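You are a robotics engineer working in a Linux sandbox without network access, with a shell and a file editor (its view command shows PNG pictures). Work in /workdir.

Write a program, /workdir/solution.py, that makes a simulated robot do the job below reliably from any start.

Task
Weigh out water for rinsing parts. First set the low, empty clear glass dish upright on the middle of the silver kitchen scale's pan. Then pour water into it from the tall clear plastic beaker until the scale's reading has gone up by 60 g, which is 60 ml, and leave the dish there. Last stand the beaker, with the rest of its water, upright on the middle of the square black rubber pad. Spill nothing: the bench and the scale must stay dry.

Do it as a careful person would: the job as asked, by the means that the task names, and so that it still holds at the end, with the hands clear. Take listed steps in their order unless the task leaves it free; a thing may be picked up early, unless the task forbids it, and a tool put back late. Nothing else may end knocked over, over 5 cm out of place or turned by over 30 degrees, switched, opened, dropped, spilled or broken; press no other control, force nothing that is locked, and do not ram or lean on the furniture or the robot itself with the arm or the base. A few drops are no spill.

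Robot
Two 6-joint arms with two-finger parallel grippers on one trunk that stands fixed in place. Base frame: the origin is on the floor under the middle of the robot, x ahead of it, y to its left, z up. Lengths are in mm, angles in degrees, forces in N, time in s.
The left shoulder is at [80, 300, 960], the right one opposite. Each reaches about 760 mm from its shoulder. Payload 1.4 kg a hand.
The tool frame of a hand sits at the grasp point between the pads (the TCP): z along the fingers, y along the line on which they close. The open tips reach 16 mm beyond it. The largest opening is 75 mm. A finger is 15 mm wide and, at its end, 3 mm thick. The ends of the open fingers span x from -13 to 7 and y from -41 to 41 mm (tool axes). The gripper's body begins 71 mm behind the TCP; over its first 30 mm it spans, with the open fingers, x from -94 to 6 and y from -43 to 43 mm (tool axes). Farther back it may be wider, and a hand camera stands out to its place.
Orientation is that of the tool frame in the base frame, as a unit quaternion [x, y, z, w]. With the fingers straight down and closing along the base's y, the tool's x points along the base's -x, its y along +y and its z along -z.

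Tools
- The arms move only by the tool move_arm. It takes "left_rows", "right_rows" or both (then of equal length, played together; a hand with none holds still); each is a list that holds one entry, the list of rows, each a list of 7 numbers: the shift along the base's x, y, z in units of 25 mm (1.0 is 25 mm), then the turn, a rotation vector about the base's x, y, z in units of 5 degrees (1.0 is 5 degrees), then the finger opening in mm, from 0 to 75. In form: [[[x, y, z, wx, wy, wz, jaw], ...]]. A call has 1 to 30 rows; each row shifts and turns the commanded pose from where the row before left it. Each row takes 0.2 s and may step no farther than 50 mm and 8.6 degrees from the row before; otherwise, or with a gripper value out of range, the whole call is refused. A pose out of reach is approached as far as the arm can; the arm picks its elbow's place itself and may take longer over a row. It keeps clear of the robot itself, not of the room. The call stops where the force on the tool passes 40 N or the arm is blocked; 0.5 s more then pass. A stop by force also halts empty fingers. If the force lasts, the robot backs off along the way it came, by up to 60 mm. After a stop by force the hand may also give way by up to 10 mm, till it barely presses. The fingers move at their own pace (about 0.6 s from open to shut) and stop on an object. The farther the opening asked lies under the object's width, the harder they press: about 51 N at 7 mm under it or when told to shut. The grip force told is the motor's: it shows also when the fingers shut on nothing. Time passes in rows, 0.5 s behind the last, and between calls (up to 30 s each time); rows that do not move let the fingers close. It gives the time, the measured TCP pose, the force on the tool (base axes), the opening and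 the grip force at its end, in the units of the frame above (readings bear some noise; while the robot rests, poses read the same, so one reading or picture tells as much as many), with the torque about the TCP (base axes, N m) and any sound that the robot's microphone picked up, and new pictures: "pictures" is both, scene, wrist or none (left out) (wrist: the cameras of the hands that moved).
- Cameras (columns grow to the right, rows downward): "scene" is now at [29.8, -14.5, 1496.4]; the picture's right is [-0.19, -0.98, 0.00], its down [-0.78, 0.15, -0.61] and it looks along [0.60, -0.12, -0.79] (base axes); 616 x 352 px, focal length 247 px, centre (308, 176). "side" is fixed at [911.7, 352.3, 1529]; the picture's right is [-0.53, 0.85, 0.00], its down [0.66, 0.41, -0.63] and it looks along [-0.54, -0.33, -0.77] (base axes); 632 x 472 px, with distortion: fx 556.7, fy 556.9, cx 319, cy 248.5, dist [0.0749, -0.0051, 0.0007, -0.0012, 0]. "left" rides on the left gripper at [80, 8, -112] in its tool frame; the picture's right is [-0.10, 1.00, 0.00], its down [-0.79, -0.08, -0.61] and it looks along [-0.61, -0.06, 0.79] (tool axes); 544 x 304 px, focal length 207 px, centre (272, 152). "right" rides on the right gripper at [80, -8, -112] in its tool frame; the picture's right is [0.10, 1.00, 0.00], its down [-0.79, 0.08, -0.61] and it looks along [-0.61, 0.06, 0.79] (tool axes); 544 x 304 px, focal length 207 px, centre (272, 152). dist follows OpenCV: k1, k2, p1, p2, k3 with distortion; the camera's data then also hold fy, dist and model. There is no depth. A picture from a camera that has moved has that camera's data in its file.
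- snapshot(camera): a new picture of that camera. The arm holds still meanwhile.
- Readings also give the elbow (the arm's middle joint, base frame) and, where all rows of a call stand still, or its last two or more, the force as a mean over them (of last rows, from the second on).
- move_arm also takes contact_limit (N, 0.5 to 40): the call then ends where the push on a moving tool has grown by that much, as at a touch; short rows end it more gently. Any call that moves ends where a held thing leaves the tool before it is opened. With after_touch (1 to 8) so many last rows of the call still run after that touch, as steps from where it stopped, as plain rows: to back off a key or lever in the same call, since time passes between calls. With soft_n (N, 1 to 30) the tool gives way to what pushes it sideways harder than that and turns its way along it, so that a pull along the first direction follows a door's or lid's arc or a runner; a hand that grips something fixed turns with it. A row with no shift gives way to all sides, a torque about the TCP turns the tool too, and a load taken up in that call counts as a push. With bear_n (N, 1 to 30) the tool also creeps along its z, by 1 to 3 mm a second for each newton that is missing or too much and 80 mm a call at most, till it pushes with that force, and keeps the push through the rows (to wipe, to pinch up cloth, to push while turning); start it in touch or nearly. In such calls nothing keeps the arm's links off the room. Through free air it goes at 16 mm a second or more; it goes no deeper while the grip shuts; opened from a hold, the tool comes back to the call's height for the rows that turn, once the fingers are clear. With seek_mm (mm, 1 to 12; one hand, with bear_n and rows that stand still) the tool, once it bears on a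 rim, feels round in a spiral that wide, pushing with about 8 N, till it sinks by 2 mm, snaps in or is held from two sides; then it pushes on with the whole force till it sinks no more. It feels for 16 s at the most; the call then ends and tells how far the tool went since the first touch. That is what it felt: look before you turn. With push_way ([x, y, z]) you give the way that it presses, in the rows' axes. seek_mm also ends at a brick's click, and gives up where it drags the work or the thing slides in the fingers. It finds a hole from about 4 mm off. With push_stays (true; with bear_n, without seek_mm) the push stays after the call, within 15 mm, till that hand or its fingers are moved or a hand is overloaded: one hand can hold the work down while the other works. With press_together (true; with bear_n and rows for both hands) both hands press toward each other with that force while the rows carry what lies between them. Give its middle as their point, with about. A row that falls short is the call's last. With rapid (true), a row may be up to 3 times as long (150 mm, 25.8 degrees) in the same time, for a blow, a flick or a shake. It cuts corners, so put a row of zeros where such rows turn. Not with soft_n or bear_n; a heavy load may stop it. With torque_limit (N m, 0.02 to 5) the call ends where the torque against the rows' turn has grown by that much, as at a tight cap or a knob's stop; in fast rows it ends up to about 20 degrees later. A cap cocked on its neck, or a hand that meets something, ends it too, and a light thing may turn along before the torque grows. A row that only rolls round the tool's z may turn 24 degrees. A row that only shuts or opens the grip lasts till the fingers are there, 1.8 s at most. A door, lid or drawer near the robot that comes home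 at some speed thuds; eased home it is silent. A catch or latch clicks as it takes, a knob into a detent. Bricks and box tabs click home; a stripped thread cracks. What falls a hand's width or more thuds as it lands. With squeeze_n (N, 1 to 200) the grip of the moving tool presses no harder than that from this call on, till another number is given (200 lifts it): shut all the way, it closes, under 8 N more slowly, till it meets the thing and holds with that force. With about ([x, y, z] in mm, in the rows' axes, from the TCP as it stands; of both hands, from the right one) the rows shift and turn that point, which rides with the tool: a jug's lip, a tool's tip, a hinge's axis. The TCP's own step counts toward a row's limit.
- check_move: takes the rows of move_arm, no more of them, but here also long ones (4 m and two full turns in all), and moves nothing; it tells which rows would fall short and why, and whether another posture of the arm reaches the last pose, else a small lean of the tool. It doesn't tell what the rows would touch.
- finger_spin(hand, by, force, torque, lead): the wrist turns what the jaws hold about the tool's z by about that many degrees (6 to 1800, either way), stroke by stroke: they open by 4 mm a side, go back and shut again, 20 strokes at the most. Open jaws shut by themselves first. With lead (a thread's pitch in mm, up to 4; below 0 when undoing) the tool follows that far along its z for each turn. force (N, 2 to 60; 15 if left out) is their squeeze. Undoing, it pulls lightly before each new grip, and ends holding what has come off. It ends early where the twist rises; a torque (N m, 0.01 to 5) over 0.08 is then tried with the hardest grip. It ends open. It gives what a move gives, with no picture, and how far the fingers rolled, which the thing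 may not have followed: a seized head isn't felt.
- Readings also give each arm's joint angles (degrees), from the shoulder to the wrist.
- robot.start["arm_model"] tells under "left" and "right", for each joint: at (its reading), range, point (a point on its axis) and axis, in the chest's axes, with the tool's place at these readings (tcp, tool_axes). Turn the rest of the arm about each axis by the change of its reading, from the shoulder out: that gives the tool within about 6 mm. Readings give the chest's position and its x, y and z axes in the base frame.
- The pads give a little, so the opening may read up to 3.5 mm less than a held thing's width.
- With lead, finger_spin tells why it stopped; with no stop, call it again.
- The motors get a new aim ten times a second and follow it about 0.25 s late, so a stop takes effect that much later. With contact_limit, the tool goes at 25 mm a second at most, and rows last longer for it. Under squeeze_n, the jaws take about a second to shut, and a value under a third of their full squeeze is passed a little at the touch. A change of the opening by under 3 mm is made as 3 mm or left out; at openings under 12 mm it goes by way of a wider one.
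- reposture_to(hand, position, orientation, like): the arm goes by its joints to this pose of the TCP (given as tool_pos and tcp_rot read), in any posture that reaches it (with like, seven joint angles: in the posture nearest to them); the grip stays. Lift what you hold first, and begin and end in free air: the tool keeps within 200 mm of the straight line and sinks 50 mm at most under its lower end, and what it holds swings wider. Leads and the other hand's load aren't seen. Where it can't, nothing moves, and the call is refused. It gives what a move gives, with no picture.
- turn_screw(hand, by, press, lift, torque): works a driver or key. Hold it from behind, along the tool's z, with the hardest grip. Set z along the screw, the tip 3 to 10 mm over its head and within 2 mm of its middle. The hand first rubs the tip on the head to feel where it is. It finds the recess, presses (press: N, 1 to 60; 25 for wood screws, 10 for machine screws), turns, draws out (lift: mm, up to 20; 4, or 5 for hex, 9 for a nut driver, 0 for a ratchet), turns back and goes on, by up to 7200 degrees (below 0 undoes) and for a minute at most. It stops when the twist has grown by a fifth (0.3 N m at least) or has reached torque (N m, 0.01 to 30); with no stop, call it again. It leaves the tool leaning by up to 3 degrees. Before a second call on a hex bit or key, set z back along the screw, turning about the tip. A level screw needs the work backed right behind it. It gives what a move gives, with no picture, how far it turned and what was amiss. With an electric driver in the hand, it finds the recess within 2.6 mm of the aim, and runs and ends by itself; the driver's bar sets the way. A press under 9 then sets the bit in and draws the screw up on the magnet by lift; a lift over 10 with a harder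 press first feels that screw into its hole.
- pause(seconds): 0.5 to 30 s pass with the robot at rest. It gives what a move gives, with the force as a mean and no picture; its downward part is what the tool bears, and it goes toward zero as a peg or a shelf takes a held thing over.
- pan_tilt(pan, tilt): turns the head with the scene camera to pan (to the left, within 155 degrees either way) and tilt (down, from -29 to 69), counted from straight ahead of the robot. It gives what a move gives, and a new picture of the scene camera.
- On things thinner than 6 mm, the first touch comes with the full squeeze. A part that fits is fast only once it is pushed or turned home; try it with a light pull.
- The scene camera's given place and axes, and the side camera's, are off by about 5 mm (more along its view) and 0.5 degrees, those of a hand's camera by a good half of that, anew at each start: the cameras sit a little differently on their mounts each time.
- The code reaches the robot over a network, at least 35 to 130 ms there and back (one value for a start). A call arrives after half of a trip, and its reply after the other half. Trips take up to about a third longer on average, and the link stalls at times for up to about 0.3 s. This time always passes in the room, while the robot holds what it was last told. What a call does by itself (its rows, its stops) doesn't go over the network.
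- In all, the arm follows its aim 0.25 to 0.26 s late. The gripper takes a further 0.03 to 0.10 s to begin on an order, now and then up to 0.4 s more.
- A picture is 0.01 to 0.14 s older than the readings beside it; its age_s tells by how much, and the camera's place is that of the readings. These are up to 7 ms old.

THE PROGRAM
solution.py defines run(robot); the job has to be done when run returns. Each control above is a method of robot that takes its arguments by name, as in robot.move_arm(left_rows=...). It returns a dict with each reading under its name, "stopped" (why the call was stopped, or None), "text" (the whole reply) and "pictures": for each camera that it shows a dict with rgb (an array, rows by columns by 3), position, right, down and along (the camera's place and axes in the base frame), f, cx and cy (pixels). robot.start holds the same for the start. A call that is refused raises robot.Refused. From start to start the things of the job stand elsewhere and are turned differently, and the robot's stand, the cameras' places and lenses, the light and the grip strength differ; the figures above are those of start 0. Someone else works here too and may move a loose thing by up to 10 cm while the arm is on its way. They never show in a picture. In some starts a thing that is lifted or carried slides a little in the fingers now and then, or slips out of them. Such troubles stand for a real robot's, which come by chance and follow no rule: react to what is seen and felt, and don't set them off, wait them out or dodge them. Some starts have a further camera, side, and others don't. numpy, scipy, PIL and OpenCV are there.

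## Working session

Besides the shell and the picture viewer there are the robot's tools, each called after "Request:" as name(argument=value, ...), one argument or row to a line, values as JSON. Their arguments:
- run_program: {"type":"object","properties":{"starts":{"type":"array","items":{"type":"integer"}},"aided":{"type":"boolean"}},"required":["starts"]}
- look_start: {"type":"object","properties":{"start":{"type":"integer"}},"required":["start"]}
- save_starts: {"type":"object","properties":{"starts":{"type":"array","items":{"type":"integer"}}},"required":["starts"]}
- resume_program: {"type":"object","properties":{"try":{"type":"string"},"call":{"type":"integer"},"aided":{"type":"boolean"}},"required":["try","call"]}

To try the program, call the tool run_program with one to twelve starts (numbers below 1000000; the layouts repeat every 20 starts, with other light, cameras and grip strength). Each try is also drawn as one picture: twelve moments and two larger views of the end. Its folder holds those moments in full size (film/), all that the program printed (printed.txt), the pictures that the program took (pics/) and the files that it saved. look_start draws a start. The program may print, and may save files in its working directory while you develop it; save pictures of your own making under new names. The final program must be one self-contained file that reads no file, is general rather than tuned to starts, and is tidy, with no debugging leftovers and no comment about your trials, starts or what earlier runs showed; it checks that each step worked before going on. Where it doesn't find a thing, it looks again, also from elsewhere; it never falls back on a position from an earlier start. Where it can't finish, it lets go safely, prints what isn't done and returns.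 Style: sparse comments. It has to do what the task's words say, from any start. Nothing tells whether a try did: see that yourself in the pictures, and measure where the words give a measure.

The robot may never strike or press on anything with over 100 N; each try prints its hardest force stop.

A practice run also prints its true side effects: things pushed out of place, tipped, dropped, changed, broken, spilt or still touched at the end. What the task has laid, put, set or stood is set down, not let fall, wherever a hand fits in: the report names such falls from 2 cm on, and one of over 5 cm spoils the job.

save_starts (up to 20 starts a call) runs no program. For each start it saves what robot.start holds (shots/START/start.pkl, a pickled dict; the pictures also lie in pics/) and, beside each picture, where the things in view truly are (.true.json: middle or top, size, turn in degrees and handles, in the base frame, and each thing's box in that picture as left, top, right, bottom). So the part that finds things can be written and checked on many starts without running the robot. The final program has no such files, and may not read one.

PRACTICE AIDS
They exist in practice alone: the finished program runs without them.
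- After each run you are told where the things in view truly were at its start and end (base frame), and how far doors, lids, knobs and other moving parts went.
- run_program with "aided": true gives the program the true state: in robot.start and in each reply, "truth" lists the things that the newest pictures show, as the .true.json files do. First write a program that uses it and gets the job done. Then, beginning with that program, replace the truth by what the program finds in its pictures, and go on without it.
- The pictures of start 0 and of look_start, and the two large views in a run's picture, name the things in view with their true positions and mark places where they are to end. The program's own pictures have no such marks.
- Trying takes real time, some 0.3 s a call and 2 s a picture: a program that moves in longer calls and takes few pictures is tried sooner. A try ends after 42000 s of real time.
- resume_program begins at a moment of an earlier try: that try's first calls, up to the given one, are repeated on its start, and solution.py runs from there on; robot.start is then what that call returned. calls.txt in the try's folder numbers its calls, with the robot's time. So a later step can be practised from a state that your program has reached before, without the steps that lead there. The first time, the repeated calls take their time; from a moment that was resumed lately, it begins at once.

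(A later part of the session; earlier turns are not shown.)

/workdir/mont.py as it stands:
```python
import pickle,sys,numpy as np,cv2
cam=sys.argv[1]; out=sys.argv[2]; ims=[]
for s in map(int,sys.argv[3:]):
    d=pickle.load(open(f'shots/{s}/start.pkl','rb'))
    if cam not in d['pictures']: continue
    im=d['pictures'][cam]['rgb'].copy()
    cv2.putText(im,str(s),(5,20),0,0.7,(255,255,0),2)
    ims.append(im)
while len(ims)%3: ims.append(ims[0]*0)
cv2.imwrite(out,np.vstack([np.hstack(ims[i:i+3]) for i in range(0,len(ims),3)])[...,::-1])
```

View /workdir/v/a.png

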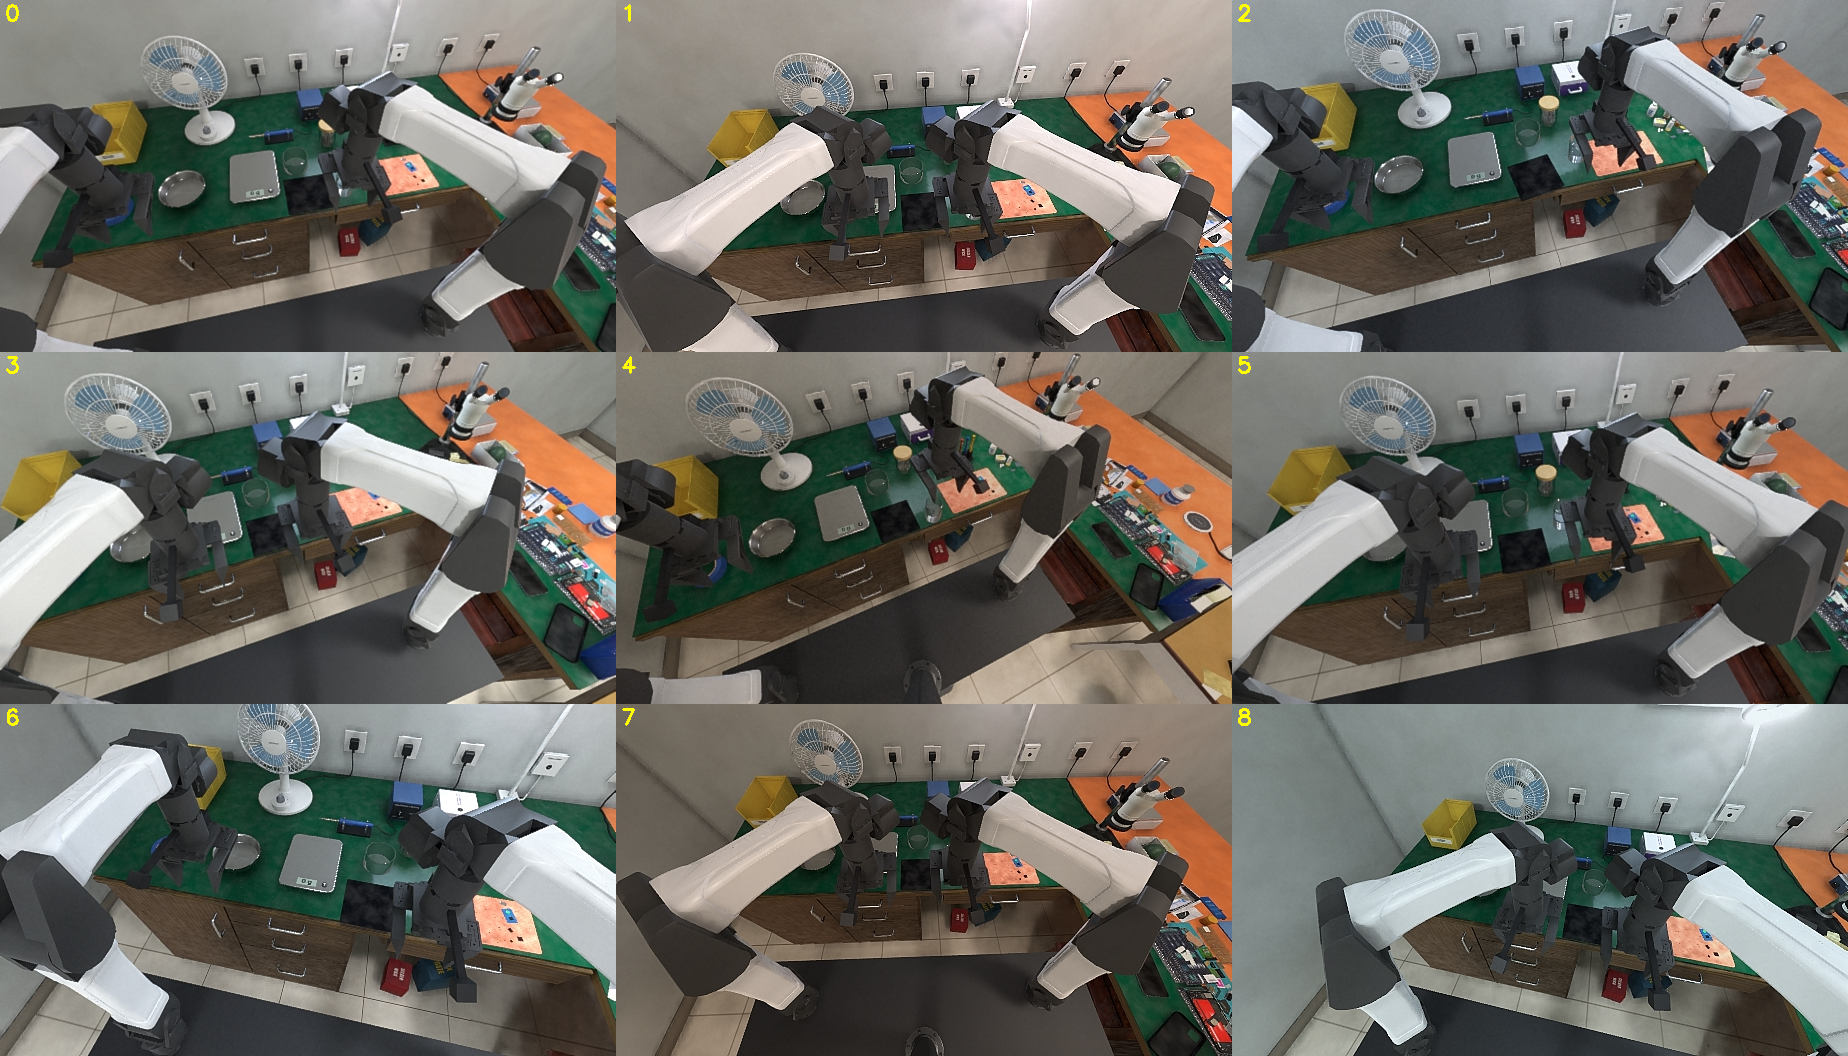

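View /workdir/v/b.png

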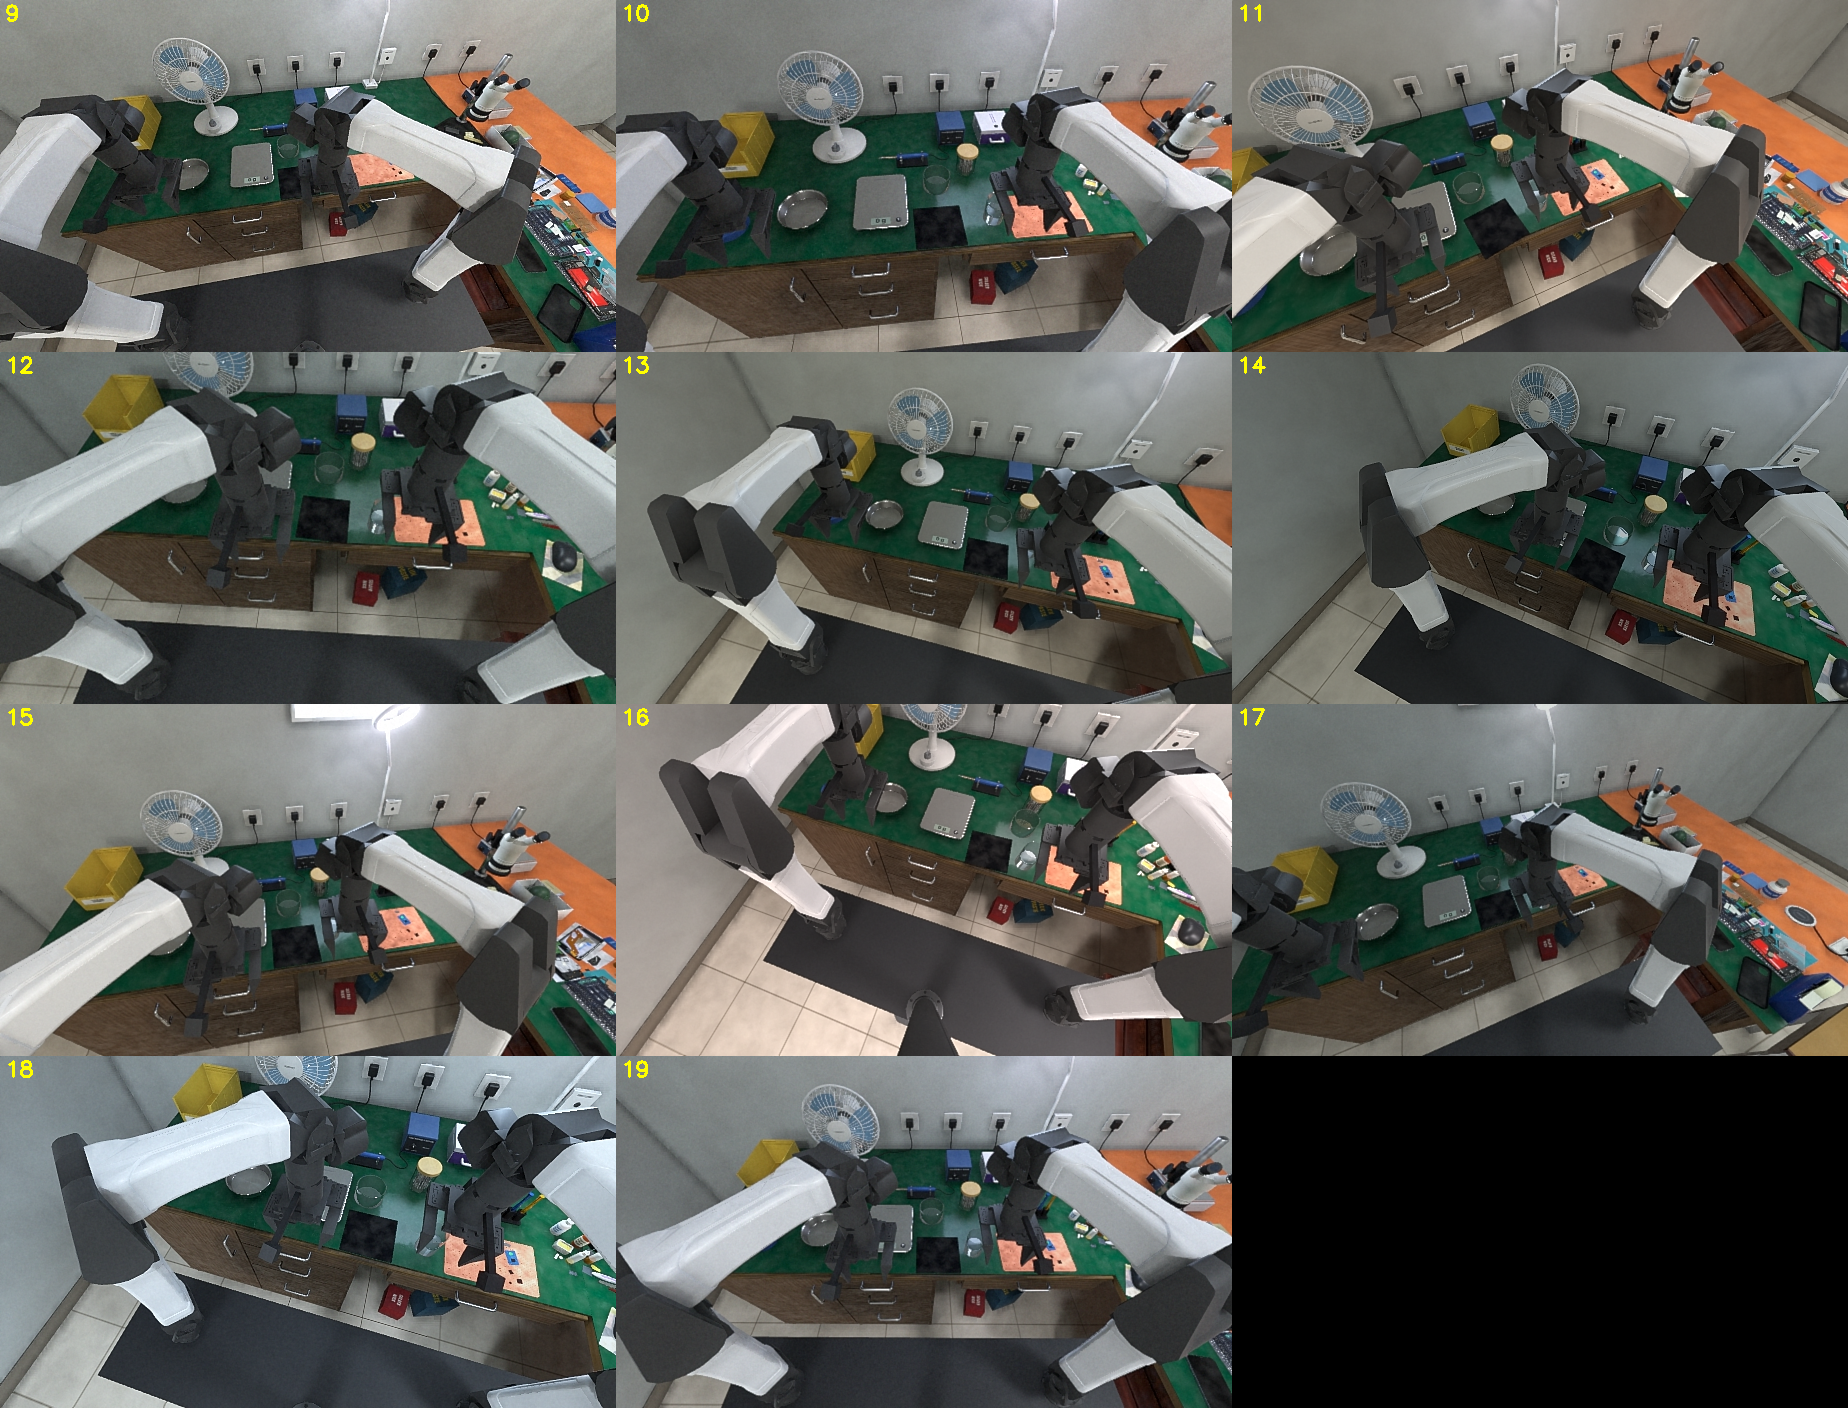

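```bash
cd /workdir; python3 mont.py side v/a.png 0 1 2 3 4 5 6 7 8; python3 mont.py right v/b.png 0 1 2 3 4 5 6 7 8 9 10 11; python3 -c "
import pickle
for s in range(20):
    d=pickle.load(open(f'shots/{s}/start.pkl','rb'))
    p=d['pictures']['side']; print(s,p['position'],p['along'],p['f'],p['rgb'].shape,p.get('dist'), [d['pictures'][c]['rgb'].shape for c in ('scene','left','right')],[ 'dist' in d['pictures'][c] for c in ('scene','left','right')])
"
```

```text
0 [ 911.7  352.3 1529. ] [-0.5366 -0.3341 -0.7749] 556.7 (472, 632, 3) [ 0.0749 -0.0051  0.0007 -0.0012  0.    ] [(352, 616, 3), (304, 544, 3), (304, 544, 3)] [False, False, False]
1 [ 799.3 -572.3 1468.8] [-0.4645  0.6261 -0.6263] 650.4 (472, 632, 3) [ 0.0749 -0.0051  0.0007 -0.0012  0.    ] [(352, 616, 3), (304, 544, 3), (304, 544, 3)] [False, False, False]
2 [ 878.6 -612.6 1349.7] [-0.4911  0.6814 -0.5426] 650.4 (472, 632, 3) [ 0.0749 -0.0051  0.0007 -0.0012  0.    ] [(352, 616, 3), (304, 544, 3), (304, 544, 3)] [False, False, False]
3 [ 809.4  435.9 1556.3] [-0.3661 -0.4693 -0.8035] 552.7 (472, 632, 3) [ 0.0749 -0.0051  0.0007 -0.0012  0.    ] [(352, 616, 3), (304, 544, 3), (304, 544, 3)] [False, False, False]
4 [ 850.3  447.5 1477.2] [-0.5129 -0.4941 -0.702 ] 543.9 (472, 632, 3) [ 0.0749 -0.0051  0.0007 -0.0012  0.    ] [(352, 616, 3), (304, 544, 3), (304, 544, 3)] [False, False, False]
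5 [ 977.  -450.4 1441. ] [-0.5829  0.528  -0.6176] 650.4 (472, 632, 3) [ 0.0749 -0.0051  0.0007 -0.0012  0.    ] [(352, 616, 3), (304, 544, 3), (304, 544, 3)] [False, False, False]
6 [ 830.2  589.3 1391.5] [-0.3774 -0.6953 -0.6117] 541.2 (472, 632, 3) [ 0.0749 -0.0051  0.0007 -0.0012  0.    ] [(352, 616, 3), (304, 544, 3), (304, 544, 3)] [False, False, False]
7 [ 851.5  569.1 1452.6] [-0.3817 -0.6095 -0.6949] 553.6 (472, 632, 3) [ 0.0749 -0.0051  0.0007 -0.0012  0.    ] [(352, 616, 3), (304, 544, 3), (304, 544, 3)] [False, False, False]
8 [ 860.6  302.7 1609.1] [-0.3789 -0.343  -0.8595] 567.3 (472, 632, 3) [ 0.0749 -0.0051  0.0007 -0.0012  0.    ] [(352, 616, 3), (304, 544, 3), (304, 544, 3)] [False, False, False]
9 [ 915.6  402.6 1507.2] [-0.5367 -0.3864 -0.7501] 521.7 (472, 632, 3) [ 0.0749 -0.0051  0.0007 -0.0012  0.    ] [(352, 616, 3), (304, 544, 3), (304, 544, 3)] [False, False, False]
10 [ 471.9  484.6 1610.5] [ 0.0092 -0.6229 -0.7823] 638.3 (472, 632, 3) [ 0.0749 -0.0051  0.0007 -0.0012  0.    ] [(352, 616, 3), (304, 544, 3), (304, 544, 3)] [False, False, False]
11 [ 838.6  400.8 1535. ] [-0.445  -0.4289 -0.7861] 560.6 (472, 632, 3) [ 0.0749 -0.0051  0.0007 -0.0012  0.    ] [(352, 616, 3), (304, 544, 3), (304, 544, 3)] [False, False, False]
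12 [ 992.7  349.3 1519.1] [-0.539  -0.3577 -0.7626] 555.0 (472, 632, 3) [ 0.0749 -0.0051  0.0007 -0.0012  0.    ] [(352, 616, 3), (304, 544, 3), (304, 544, 3)] [False, False, False]
13 [ 911.6  323.4 1572.1] [-0.437  -0.4149 -0.7981] 565.5 (472, 632, 3) [ 0.0749 -0.0051  0.0007 -0.0012  0.    ] [(352, 616, 3), (304, 544, 3), (304, 544, 3)] [False, False, False]
14 [ 921.4  544.2 1893.1] [-0.3843 -0.4046 -0.8299] 650.4 (472, 632, 3) [ 0.0749 -0.0051  0.0007 -0.0012  0.    ] [(352, 616, 3), (304, 544, 3), (304, 544, 3)] [False, False, False]
15 [ 713.5 -577.2 1484.5] [-0.1875  0.6924 -0.6968] 650.4 (472, 632, 3) [ 0.0749 -0.0051  0.0007 -0.0012  0.    ] [(352, 616, 3), (304, 544, 3), (304, 544, 3)] [False, False, False]
16 [ 881.9  553.3 1399.5] [-0.5088 -0.5971 -0.6202] 515.7 (472, 632, 3) [ 0.0749 -0.0051  0.0007 -0.0012  0.    ] [(352, 616, 3), (304, 544, 3), (304, 544, 3)] [False, False, False]
17 [1000.8 -236.1 1561. ] [-0.5648  0.2628 -0.7823] 650.4 (472, 632, 3) [ 0.0749 -0.0051  0.0007 -0.0012  0.    ] [(352, 616, 3), (304, 544, 3), (304, 544, 3)] [False, False, False]
18 [ 472.3  674.1 1386.6] [ 0.0248 -0.8234 -0.567 ] 606.6 (472, 632, 3) [ 0.0749 -0.0051  0.0007 -0.0012  0.    ] [(352, 616, 3), (304, 544, 3), (304, 544, 3)] [False, False, False]
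19 [ 967.7  271.8 1502.4] [-0.5901 -0.3005 -0.7493] 567.3 (472, 632, 3) [ 0.0749 -0.0051  0.0007 -0.0012  0.    ] [(352, 616, 3), (304, 544, 3), (304, 544, 3)] [False, False, False]
```

View /workdir/v/a.png

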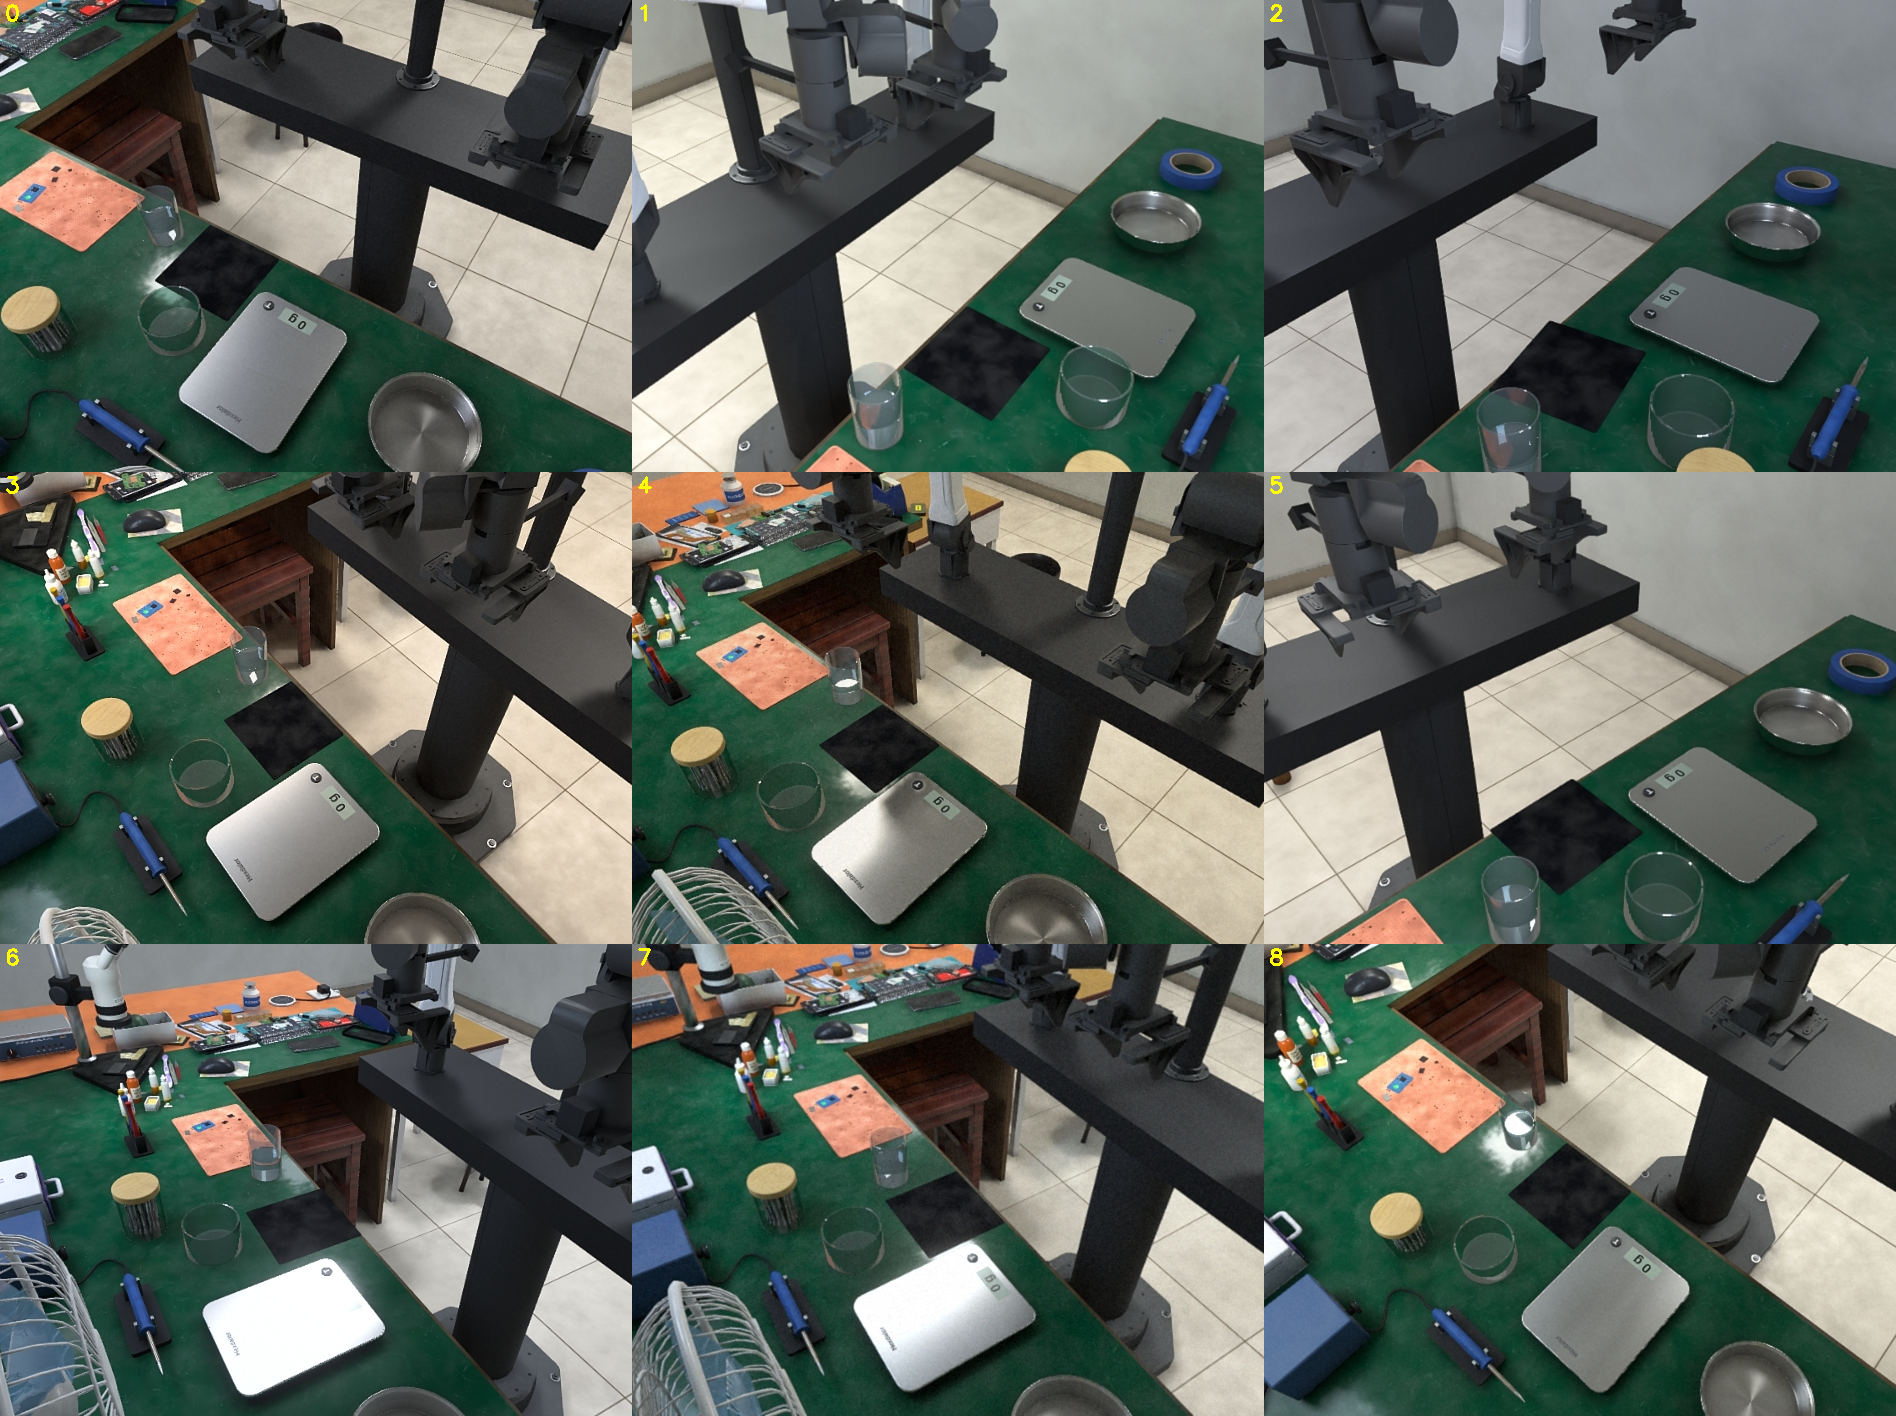

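View /workdir/v/b.png

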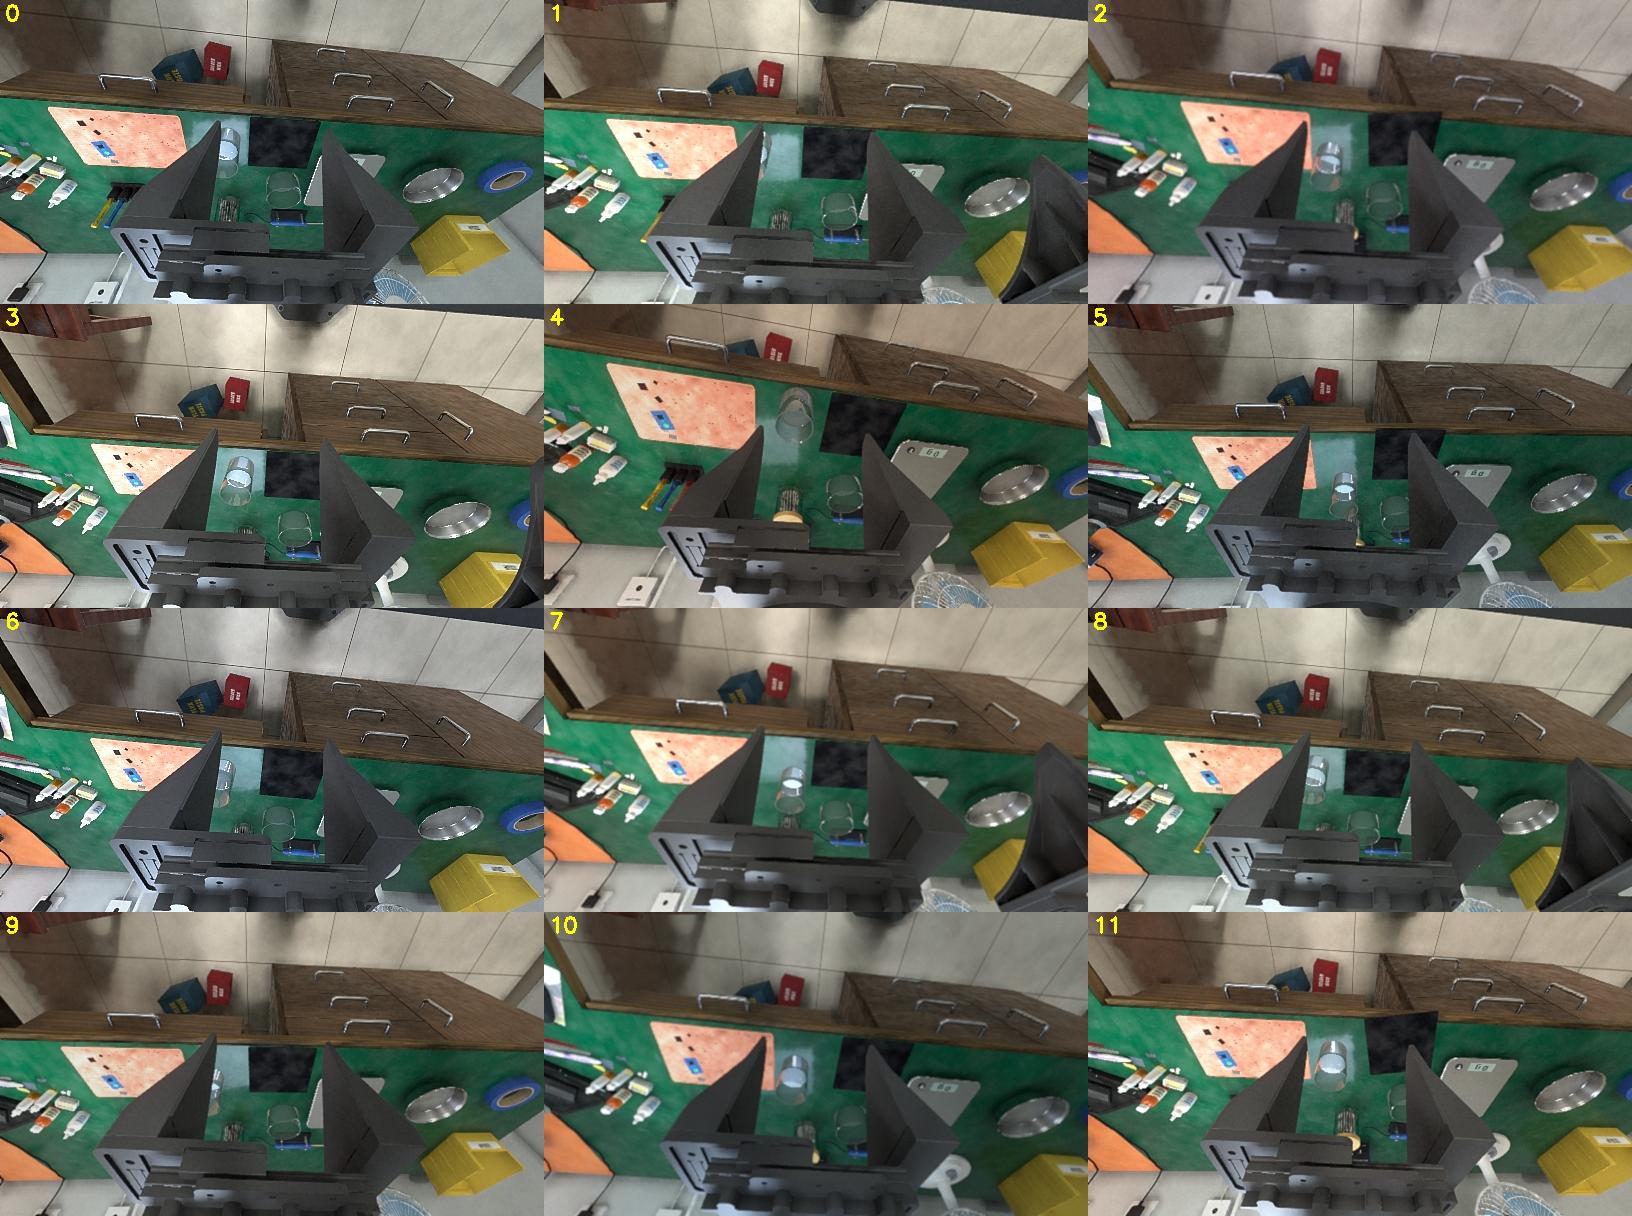

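```bash
cd /workdir; python3 -c "import torch" ; python3 -c "import numba"; python3 -c "import matplotlib"; which gcc g++ cc; pip list 2>/dev/null | head -40; fc-list | head; cat > kin.py <<'E'
import numpy as np, pickle
from scipy.spatial.transform import Rotation as Rot
def rot(axis,deg):
    a=np.radians(deg); x,y,z=axis; K=np.array([[0,-z,y],[z,0,-x],[-y,x,0]])
    return np.eye(3)+np.sin(a)*K+(1-np.cos(a))*K@K
class Kin:
    def __init__(s,start,side):
        m=start['arm_model'][side]; idx=[0,1,3,4,5,6]
        s.at=np.array(m['at'])[idx]; s.lim=np.array(m['range'])[idx]
        s.pt=np.array(m['point'])[idx]+[0,0,960]; s.ax=np.array(m['axis'])[idx]; s.ax/=np.linalg.norm(s.ax,axis=1)[:,None]
        s.tcp=np.array(m['tcp'])+[0,0,960]; s.R=Rot.from_matrix(np.array(m['tool_axes']).T).as_matrix()
    def fk(s,q):
        R=np.eye(3); t=np.zeros(3); P=[];A=[]
        for i in range(6):
            P.append(R@s.pt[i]+t); A.append(R@s.ax[i])
            Ri=rot(s.ax[i],q[i]-s.at[i]); t=t+R@(s.pt[i]-Ri@s.pt[i]); R=R@Ri
        return R@s.tcp+t,R@s.R,np.array(P),np.array(A)
    def ik(s,p,R,q=None,n=60):
        q=s.at.copy() if q is None else np.array(q,float)
        for _ in range(n):
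            pp,RR,P,A=s.fk(q)
            e=np.r_[p-pp,200*Rot.from_matrix(R@RR.T).as_rotvec()]
            if np.linalg.norm(e)<0.2: break
            J=np.vstack([np.cross(A,pp-P).T,200*A.T])
            dq=np.degrees(np.linalg.solve(J.T@J+100*np.eye(6),J.T@e)); dq*=min(1,20/np.abs(dq).max())
            q=np.clip(q+dq,s.lim[:,0],s.lim[:,1])
        return q,np.linalg.norm(e)
DOWN=np.diag([-1.,1,-1])
def tool(az,pitch,roll=0):
    return rot((0,0,1),az)@rot((0,1,0),-pitch)@DOWN@rot((0,0,1),roll)
E
cat > t1.py <<'E'
from kin import *
d=pickle.load(open('shots/0/start.pkl','rb'))
k=Kin(d,'left')
np.set_printoptions(precision=1,suppress=True)
for z in (810,830,880):
  for th in (0,15,30,40,45,50,55,60,65,70,80,90):
    ok=[]
    for r in range(250,780,5):
        q,e=k.ik(np.array([80+r,300,z]),tool(0,th))
        if e<1: ok.append((r,q))
    print(z,th,ok[0][0],ok[0][1],ok[-1][0],ok[-1][1])
E
python3 t1.py
```

```text
810 0 250 [ -0.   21.2 120.7  38.1  90.   -0. ] 465 [-0.  79.9 13.7 86.2 90.  -0. ]
810 15 250 [ -0.    9.  136.2  19.7  90.   -0. ] 525 [-0.  73.9 25.3 65.8 90.  -0. ]
810 30 250 [ -0.   -1.  151.6  -0.5  90.   -0. ] 590 [-0.  75.9 24.2 49.8 90.  -0. ]
810 40 250 [ -0.   -5.1 161.6 -16.4  90.   -0. ] 630 [-0.  76.7 26.7 36.6 90.  -0. ]
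810 45 250 [ -0.   -5.6 166.4 -25.8  90.   -0. ] 650 [-0.  78.6 25.4 31.  90.  -0. ]
810 50 250 [ -0.   -4.3 171.2 -36.9  90.   -0. ] 670 [-0.  82.4 20.6 27.  90.  -0. ]
810 55 255 [ -0.    1.3 174.6 -50.8  90.   -0. ] 685 [-0.  81.9 24.8 18.2 90.  -0. ]
810 60 275 [ -0.  12. 174. -66.  90.  -0.] 700 [-0.  83.6 24.9 11.5 90.  -0. ]
810 65 285 [ -0.   22.9 174.7 -82.6  90.   -0. ] 715 [-0.  88.4 19.1  7.6 90.  -0. ]
810 70 330 [ -0.   31.5 166.5 -88.   90.   -0. ] 725 [-0.  88.7 22.5 -1.2 90.  -0. ]
810 80 445 [ -0.   45.3 142.  -87.3  90.   -0. ] 740 [ -0.   93.2  22.  -15.2  90.   -0. ]
810 90 535 [ -0.   58.8 119.1 -87.9  90.   -0. ] 745 [ -0.   98.9  19.7 -28.7  90.   -0. ]
830 0 250 [ -0.   18.6 118.9  42.6  90.   -0. ] 460 [-0.  75.1 19.  85.9 90.  -0. ]
830 15 250 [ -0.    5.9 134.1  25.   90.   -0. ] 520 [-0.  70.8 26.9 67.3 90.  -0. ]
830 30 250 [ -0.   -5.4 149.3   6.   90.   -0. ] 590 [-0.  78.9 13.7 57.2 90.  -0. ]
830 40 250 [ -0.  -11.1 159.3  -8.2  90.   -0. ] 630 [-0.  78.  19.6 42.4 90.  -0. ]
830 45 250 [ -0.  -12.9 164.2 -16.4  90.   -0. ] 650 [-0.  79.8 18.4 36.8 90.  -0. ]
830 50 250 [ -0.  -13.4 169.1 -25.7  90.   -0. ] 670 [-0.  83.6 13.7 32.5 90.  -0. ]
830 55 250 [ -0.  -11.9 173.9 -37.   90.   -0. ] 685 [-0.  81.3 21.6 22.1 90.  -0. ]
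830 60 270 [ -0.   -1.3 174.2 -52.8  90.   -0. ] 700 [-0.  82.2 23.2 14.5 90.  -0. ]
830 65 285 [ -0.    9.6 174.6 -69.2  90.   -0. ] 715 [-0.  86.3 18.8  9.9 90.  -0. ]
830 70 295 [ -0.   21.6 175.  -86.7  90.   -0. ] 725 [-0.  85.7 24.   0.3 90.  -0. ]
830 80 420 [ -0.   38.7 149.1 -87.9  90.   -0. ] 740 [ -0.   88.5  27.  -15.6  90.   -0. ]
830 90 525 [ -0.   53.8 123.4 -87.2  90.   -0. ] 750 [ -0.   99.6  13.7 -23.3  90.   -0. ]
880 0 250 [ -0.   13.4 112.9  53.7  90.   -0. ] 440 [-0.  62.8 31.9 85.3 90.  -0. ]
880 15 250 [ -0.   -0.2 127.4  37.8  90.   -0. ] 510 [-0.  71.6 13.7 79.6 90.  -0. ]
880 30 250 [ -0.  -13.2 142.1  21.2  90.   -0. ] 575 [-0.  69.3 21.4 59.3 90.  -0. ]
880 40 250 [ -0.  -21.3 151.8   9.5  90.   -0. ] 620 [-0.  74.3 15.5 50.2 90.  -0. ]
880 45 250 [ -0.  -25.  156.7   3.3  90.   -0. ] 640 [-0.  73.  20.7 41.2 90.  -0. ]
880 50 250 [ -0.  -28.3 161.6  -3.2  90.   -0. ] 660 [-0.  74.8 20.1 35.1 90.  -0. ]
880 55 250 [ -0.  -31.1 166.5 -10.3  90.   -0. ] 680 [-0.  79.6 13.7 31.6 90.  -0. ]
880 60 250 [ -0.  -33.  171.3 -18.3  90.   -0. ] 695 [-0.  77.  22.5 20.5 90.  -0. ]
880 65 260 [ -0.  -28.1 174.6 -31.5  90.   -0. ] 710 [-0.  78.3 23.6 13.1 90.  -0. ]
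880 70 285 [ -0.  -13.2 174.7 -51.5  90.   -0. ] 725 [-0.  83.  18.2  8.8 90.  -0. ]
880 80 320 [ -0.   14.2 173.6 -87.7  90.   -0. ] 745 [-0.  87.  18.7 -5.7 90.  -0. ]
880 90 475 [ -0.   38.6 139.  -87.6  90.   -0. ] 755 [ -0.   91.5  18.9 -20.4  90.   -0. ]Traceback (most recent call last):
  File "<string>", line 1, in <module>
    import torch
ModuleNotFoundError: No module named 'torch'
Traceback (most recent call last):
  File "<string>", line 1, in <module>
    import numba
ModuleNotFoundError: No module named 'numba'
Traceback (most recent call last):
  File "<string>", line 1, in <module>
    import matplotlib
ModuleNotFoundError: No module named 'matplotlib'
which: no gcc in (/usr/local/sbin:/usr/local/bin:/usr/sbin:/usr/bin:/sbin:/bin)
which: no g++ in (/usr/local/sbin:/usr/local/bin:/usr/sbin:/usr/bin:/sbin:/bin)
which: no cc in (/usr/local/sbin:/usr/local/bin:/usr/sbin:/usr/bin:/sbin:/bin)
bash: fc-list: command not found
```

```bash
cd /workdir; cat > base.py <<'E'

import time
LOG=[]
class Arm:
    def __init__(s,robot,side):
        s.robot=robot; s.side=side; s.kin=Kin(robot.start,side); s.read(robot.start)
        s.cp=s.p.copy(); s.cR=s.R.copy(); s.jaw=75.
    def read(s,r):
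        s.p=np.array(r[s.side+'_tool_pos']); s.R=Rot.from_quat(r[s.side+'_tcp_rot']).as_matrix(); s.last=r
    def rows(s,p,R,step=40,turn=7,n=1):
        dp=np.array(p,float)-s.cp; w=np.degrees(Rot.from_matrix(R@s.cR.T).as_rotvec())
        n=int(max(n,np.ceil(np.linalg.norm(dp)/step),np.ceil(np.linalg.norm(w)/turn)))
        s.cp=np.array(p,float); s.cR=R
        return [[*map(float,dp/n/25),*map(float,w/n/5),float(s.jaw)]]*n
    def send(s,rows,tag='',**kw):
        kw.setdefault('pictures','none')
        for i in range(0,len(rows),30):
            r=s.robot.move_arm(**{s.side+'_rows':[rows[i:i+30]]},**kw); s.read(r)
            if r['stopped']: print('STOPPED',r['stopped']); break
        e=np.degrees(Rot.from_matrix(s.R@s.cR.T).as_rotvec())
        print(tag,s.side,'t',r['clock'],'cmd',s.cp.round(1),'err',(s.p-s.cp).round(1),e.round(1),'F',r[s.side+'_ft_force'],'w',r[s.side+'_gripper_width'],r[s.side+'_grasp_force'])
        LOG.append((tag,s.side,s.cp.copy(),s.cR.copy(),r))
        return r
    def go(s,p,R,tag='',step=40,turn=7,n=1,**kw):
        return s.send(s.rows(p,R,step,turn,n),tag,**kw)
    def hold(s,n=1,tag='hold',**kw):
        return s.send([[0,0,0,0,0,0,float(s.jaw)]]*n,tag,**kw)
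def snap(robot,cam,tag=''):
    r=robot.snapshot(camera=cam); LOG.append((tag,cam,None,None,r)); return r
def truth(r):
    return {t['name']:t for t in r.get('truth',[])}
def dump(robot):
    pickle.dump((robot.start,LOG),open('log.pkl','wb'))
E
cat > e1.py <<'E'
def run(robot):
    np.set_printoptions(precision=1,suppress=True)
    L=Arm(robot,'left'); Rr=Arm(robot,'right')
    T=truth(robot.start); print(robot.start['truth'])
    try:
        L.go([330,380,1030],tool(0,0),'away'); L.hold(); r=L.hold(3); print(r['text'])
        Rr.go([330,-420,1030],tool(0,0),'away')
        r=robot.pan_tilt(pan=0,tilt=50); LOG.append(('scene','scene',None,None,r)); print(r['text'])
        pan=np.array(T['kitchen scale pan']['top']); dish=np.array(T['glass rinsing dish']['centre']); bk=np.array(T['plastic water beaker']['centre'])
        L.go([470,200,950],tool(-15,0),'l1',pictures='wrist')
        L.go([480,130,900],tool(-25,0),'l2',pictures='wrist')
        L.go([500,40,950],tool(-30,10),'l3',pictures='wrist')
        L.go([570,0,900],tool(-30,30),'l4',pictures='wrist')
        L.go([480,200,850],tool(-40,10),'l5',pictures='wrist')
        L.go([330,380,1030],tool(0,0),'away',pictures='wrist')
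        Rr.go([470,-230,970],tool(10,0),'r1',pictures='wrist')
        Rr.go([450,-230,930],tool(10,10),'r2',pictures='wrist')
        Rr.go([540,-150,930],tool(20,15),'r3',pictures='wrist')
        Rr.go([420,-240,930],tool(10,30),'r4',pictures='wrist')
        Rr.go([420,-240,880],tool(10,50),'r5',pictures='wrist')
    finally:
        dump(robot)
E
cat kin.py base.py e1.py > solution.py
```

```text
(no output)
```

Request:
run_program(
  starts=[0],
  aided=true,
)

```text
start 0: the program ran to its end; ended at 24 s after 16 calls; force stops 0; side effects: none; picture: runs/002_start0/film.png
truly, at the start (base frame, mm): glass rinsing dish middle [640.0, -80.0, 790.0], turned -1.0 degrees; kitchen scale pan top [638.0, 80.0, 778.0], turned -90.0 degrees; plastic water beaker middle [496.0, -227.0, 808.0], turned 3.0 degrees; black rubber pad middle [510.0, -100.0, 760.0], turned 180.0 degrees; steel parts dish middle [590.0, 320.0, 781.0], turned 180.0 degrees; kitchen scale tare button middle [534.0, 25.0, 779.0], slid to -0.0 (shut 0.0, open 2.0); masking tape middle [570.0, 550.0, 772.0], turned 180.0 degrees
truly, at the end (base frame, mm): glass rinsing dish middle [640.0, -80.0, 790.0], turned -1.0 degrees; kitchen scale pan top [638.0, 80.0, 778.0], turned -90.0 degrees; plastic water beaker middle [496.0, -227.0, 808.0], turned 3.0 degrees; black rubber pad middle [510.0, -100.0, 760.0], turned 180.0 degrees; salmon soldering mat middle [525.0, -448.0, 761.0], turned 180.0 degrees; kitchen scale tare button middle [534.0, 25.0, 779.0], slid to -0.0 (shut 0.0, open 2.0); black memory chip middle [502.0, -504.0, 763.0], turned -149.0 degrees; square processor chip middle [480.0, -525.0, 763.0], turned -172.0 degrees; blue repaired board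 middle [550.0, -510.0, 764.0], turned -168.0 degrees; cut shield lid middle [590.0, -500.0, 763.0], turned -103.0 degrees; masking tape middle [570.0, 550.0, 772.0], turned 180.0 degrees; cotton bud pot middle [750.0, -230.0, 807.0], turned 180.0 degrees; steel parts dish middle [590.0, 320.0, 781.0], turned 180.0 degrees; red precision screwdriver middle [697.0, -475.0, 819.0], turned 180.0 degrees; kitchen scale middle [620.0, 80.0, 769.0], turned -90.0 degrees; shallow bench drawer middle [628.0, -452.0, 646.0], slid to 0.0 (shut 0.0, open 340.0)
truly, parts that move: kitchen scale tare button slides from 0 (shut) to 2 (open) mm: -0 at the start, -0 to -0 on the way, -0 at the end; top bench drawer slides from 0 (shut) to 340 (open) mm: 0 at the start, 0 to 0 on the way, 0 at the end; desk fan speed dial turns from 0 (shut) to 120 (open) degrees: 0 at the start, 0 to 0 on the way, 0 at the end; middle bench drawer slides from 0 (shut) to 340 (open) mm: 0 at the start, 0 to 0 on the way, 0 at the end; soldering heat knob turns from 0 (shut) to 90 (open) degrees: 0 at the start, 0 to 0 on the way, 0 at the end; shallow bench drawer slides from 0 (shut) to 340 (open) mm: 0 at the start, 0 to 0 on the way, 0 at the end
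 0.002, -0.005]
right_ft_force: [-0.3, -0.7, 0.5]
right_mean force: [0.41, 0.08, -0.03]
right_ft_torque: [0.01, -0.03, 0.0]
right_gripper_width: 75.1
right_grasp_force: 0.0
right_joint angles: [26.2, 8.2, 0.0, 84.1, 88.2, 89.6, 26.1]
right_elbow: [111.8, -275.0, 1221.0]
left joints allow a turn about the tool's z of: [0.0, 0.0]
chest position: [-0.1, -0.3, 960.0]
chest axes: [[1.0, 0.0, 0.0], [0.0, 1.0, 0.0], [0.0, 0.0, 1.0]]
head pan, tilt: [-10.8, 52.2]
away right t 5.3 cmd [ 330. -420. 1030.] err [-5.3 24.6 -1.5] [-0.3  0.  -0.1] F [-3.3, 0.4, -3.6] w 75.1 0.1
clock: 6.6
left_tool_pos: [327.9, 378.1, 1030.2]
left_tcp_rot: [-0.001, 1.0, 0.003, 0.003]
left_ft_force: [-2.8, -0.8, -3.8]
left_ft_torque: [0.04, -0.02, 0.05]
left_gripper_width: 75.1
left_grasp_force: 0.2
left_joint angles: [-14.0, 11.6, 0.0, 80.2, 87.8, 90.2, -13.8]
left_elbow: [131.0, 318.0, 1218.9]
right_tool_pos: [324.6, -395.6, 1028.5]
right_tcp_rot: [0.001, 1.0, -0.003, 0.0]
right_ft_force: [-3.1, 1.4, -1.5]
right_ft_torque: [0.03, 0.02, -0.03]
right_gripper_width: 75.1
right_grasp_force: 0.0
right_joint angles: [-17.1, 12.1, 0.0, 80.0, 87.8, 90.3, -17.0]
right_elbow: [132.2, -321.9, 1217.9]
chest position: [-0.1, -0.3, 960.0]
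chest axes: [[1.0, 0.0, 0.0], [0.0, 1.0, 0.0], [0.0, 0.0, 1.0]]
head pan, tilt: [0.1, 50.0]
l1 left t 8.6 cmd [470. 200. 950.] err [-5.1 10.1  6.1] [-0.2 -0.6  0.6] F [-11.7, 3.5, -3.6] w 75.1 0.2
l2 left t 10.0 cmd [480. 130. 900.] err [-5.1  8.7  7.3] [-0.4 -0.7  0.9] F [5.8, -2.2, 2.2] w 75.1 0.0
l3 left t 11.0 cmd [500.  40. 950.] err [-19.3  68.2 -27.2] [2.5 5.  3.8] F [-0.8, 0.6, 0.7] w 75.1 0.1
l4 left t 12.4 cmd [570.   0. 900.] err [-19.3  68.2 -34.5] [2.3 6.5 3.9] F [13.0, -5.5, 0.7] w 75.1 0.0
l5 left t 14.2 cmd [480. 200. 850.] err [-22.   63.4 -35.5] [3.5 5.2 4.2] F [3.1, -1.0, -0.7] w 75.1 0.0
away left t 16.5 cmd [ 330.  380. 1030.] err [-21.7  64.4 -34.2] [-0.1  6.5  3.8] F [-0.9, 0.0, -2.4] w 75.1 0.1
r1 right t 18.5 cmd [ 470. -230.  970.] err [-21.1   3.2   3.5] [ 0.2 -0.4 -0.8] F [-6.0, -1.4, -3.0] w 75.1 0.0
r2 right t 19.8 cmd [ 450. -230.  930.] err [-17.9   5.1  -2.6] [ 0.2  0.1 -1. ] F [8.7, 0.6, 0.7] w 75.1 0.0
r3 right t 21.2 cmd [ 540. -150.  930.] err [-19.2   3.3   2.3] [ 0.2 -0.7 -1.5] F [-12.1, -4.7, -4.2] w 75.1 0.1
r4 right t 22.6 cmd [ 420. -240.  930.] err [-16.3   8.5   0. ] [ 0.3 -0.2 -0.5] F [4.1, -0.2, 1.1] w 75.1 0.0
r5 right t 24.0 cmd [ 420. -240.  880.] err [-18.    7.5   0. ] [ 1.  -0.2 -0.4] F [4.0, 0.3, 0.8] w 75.1 0.0
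```

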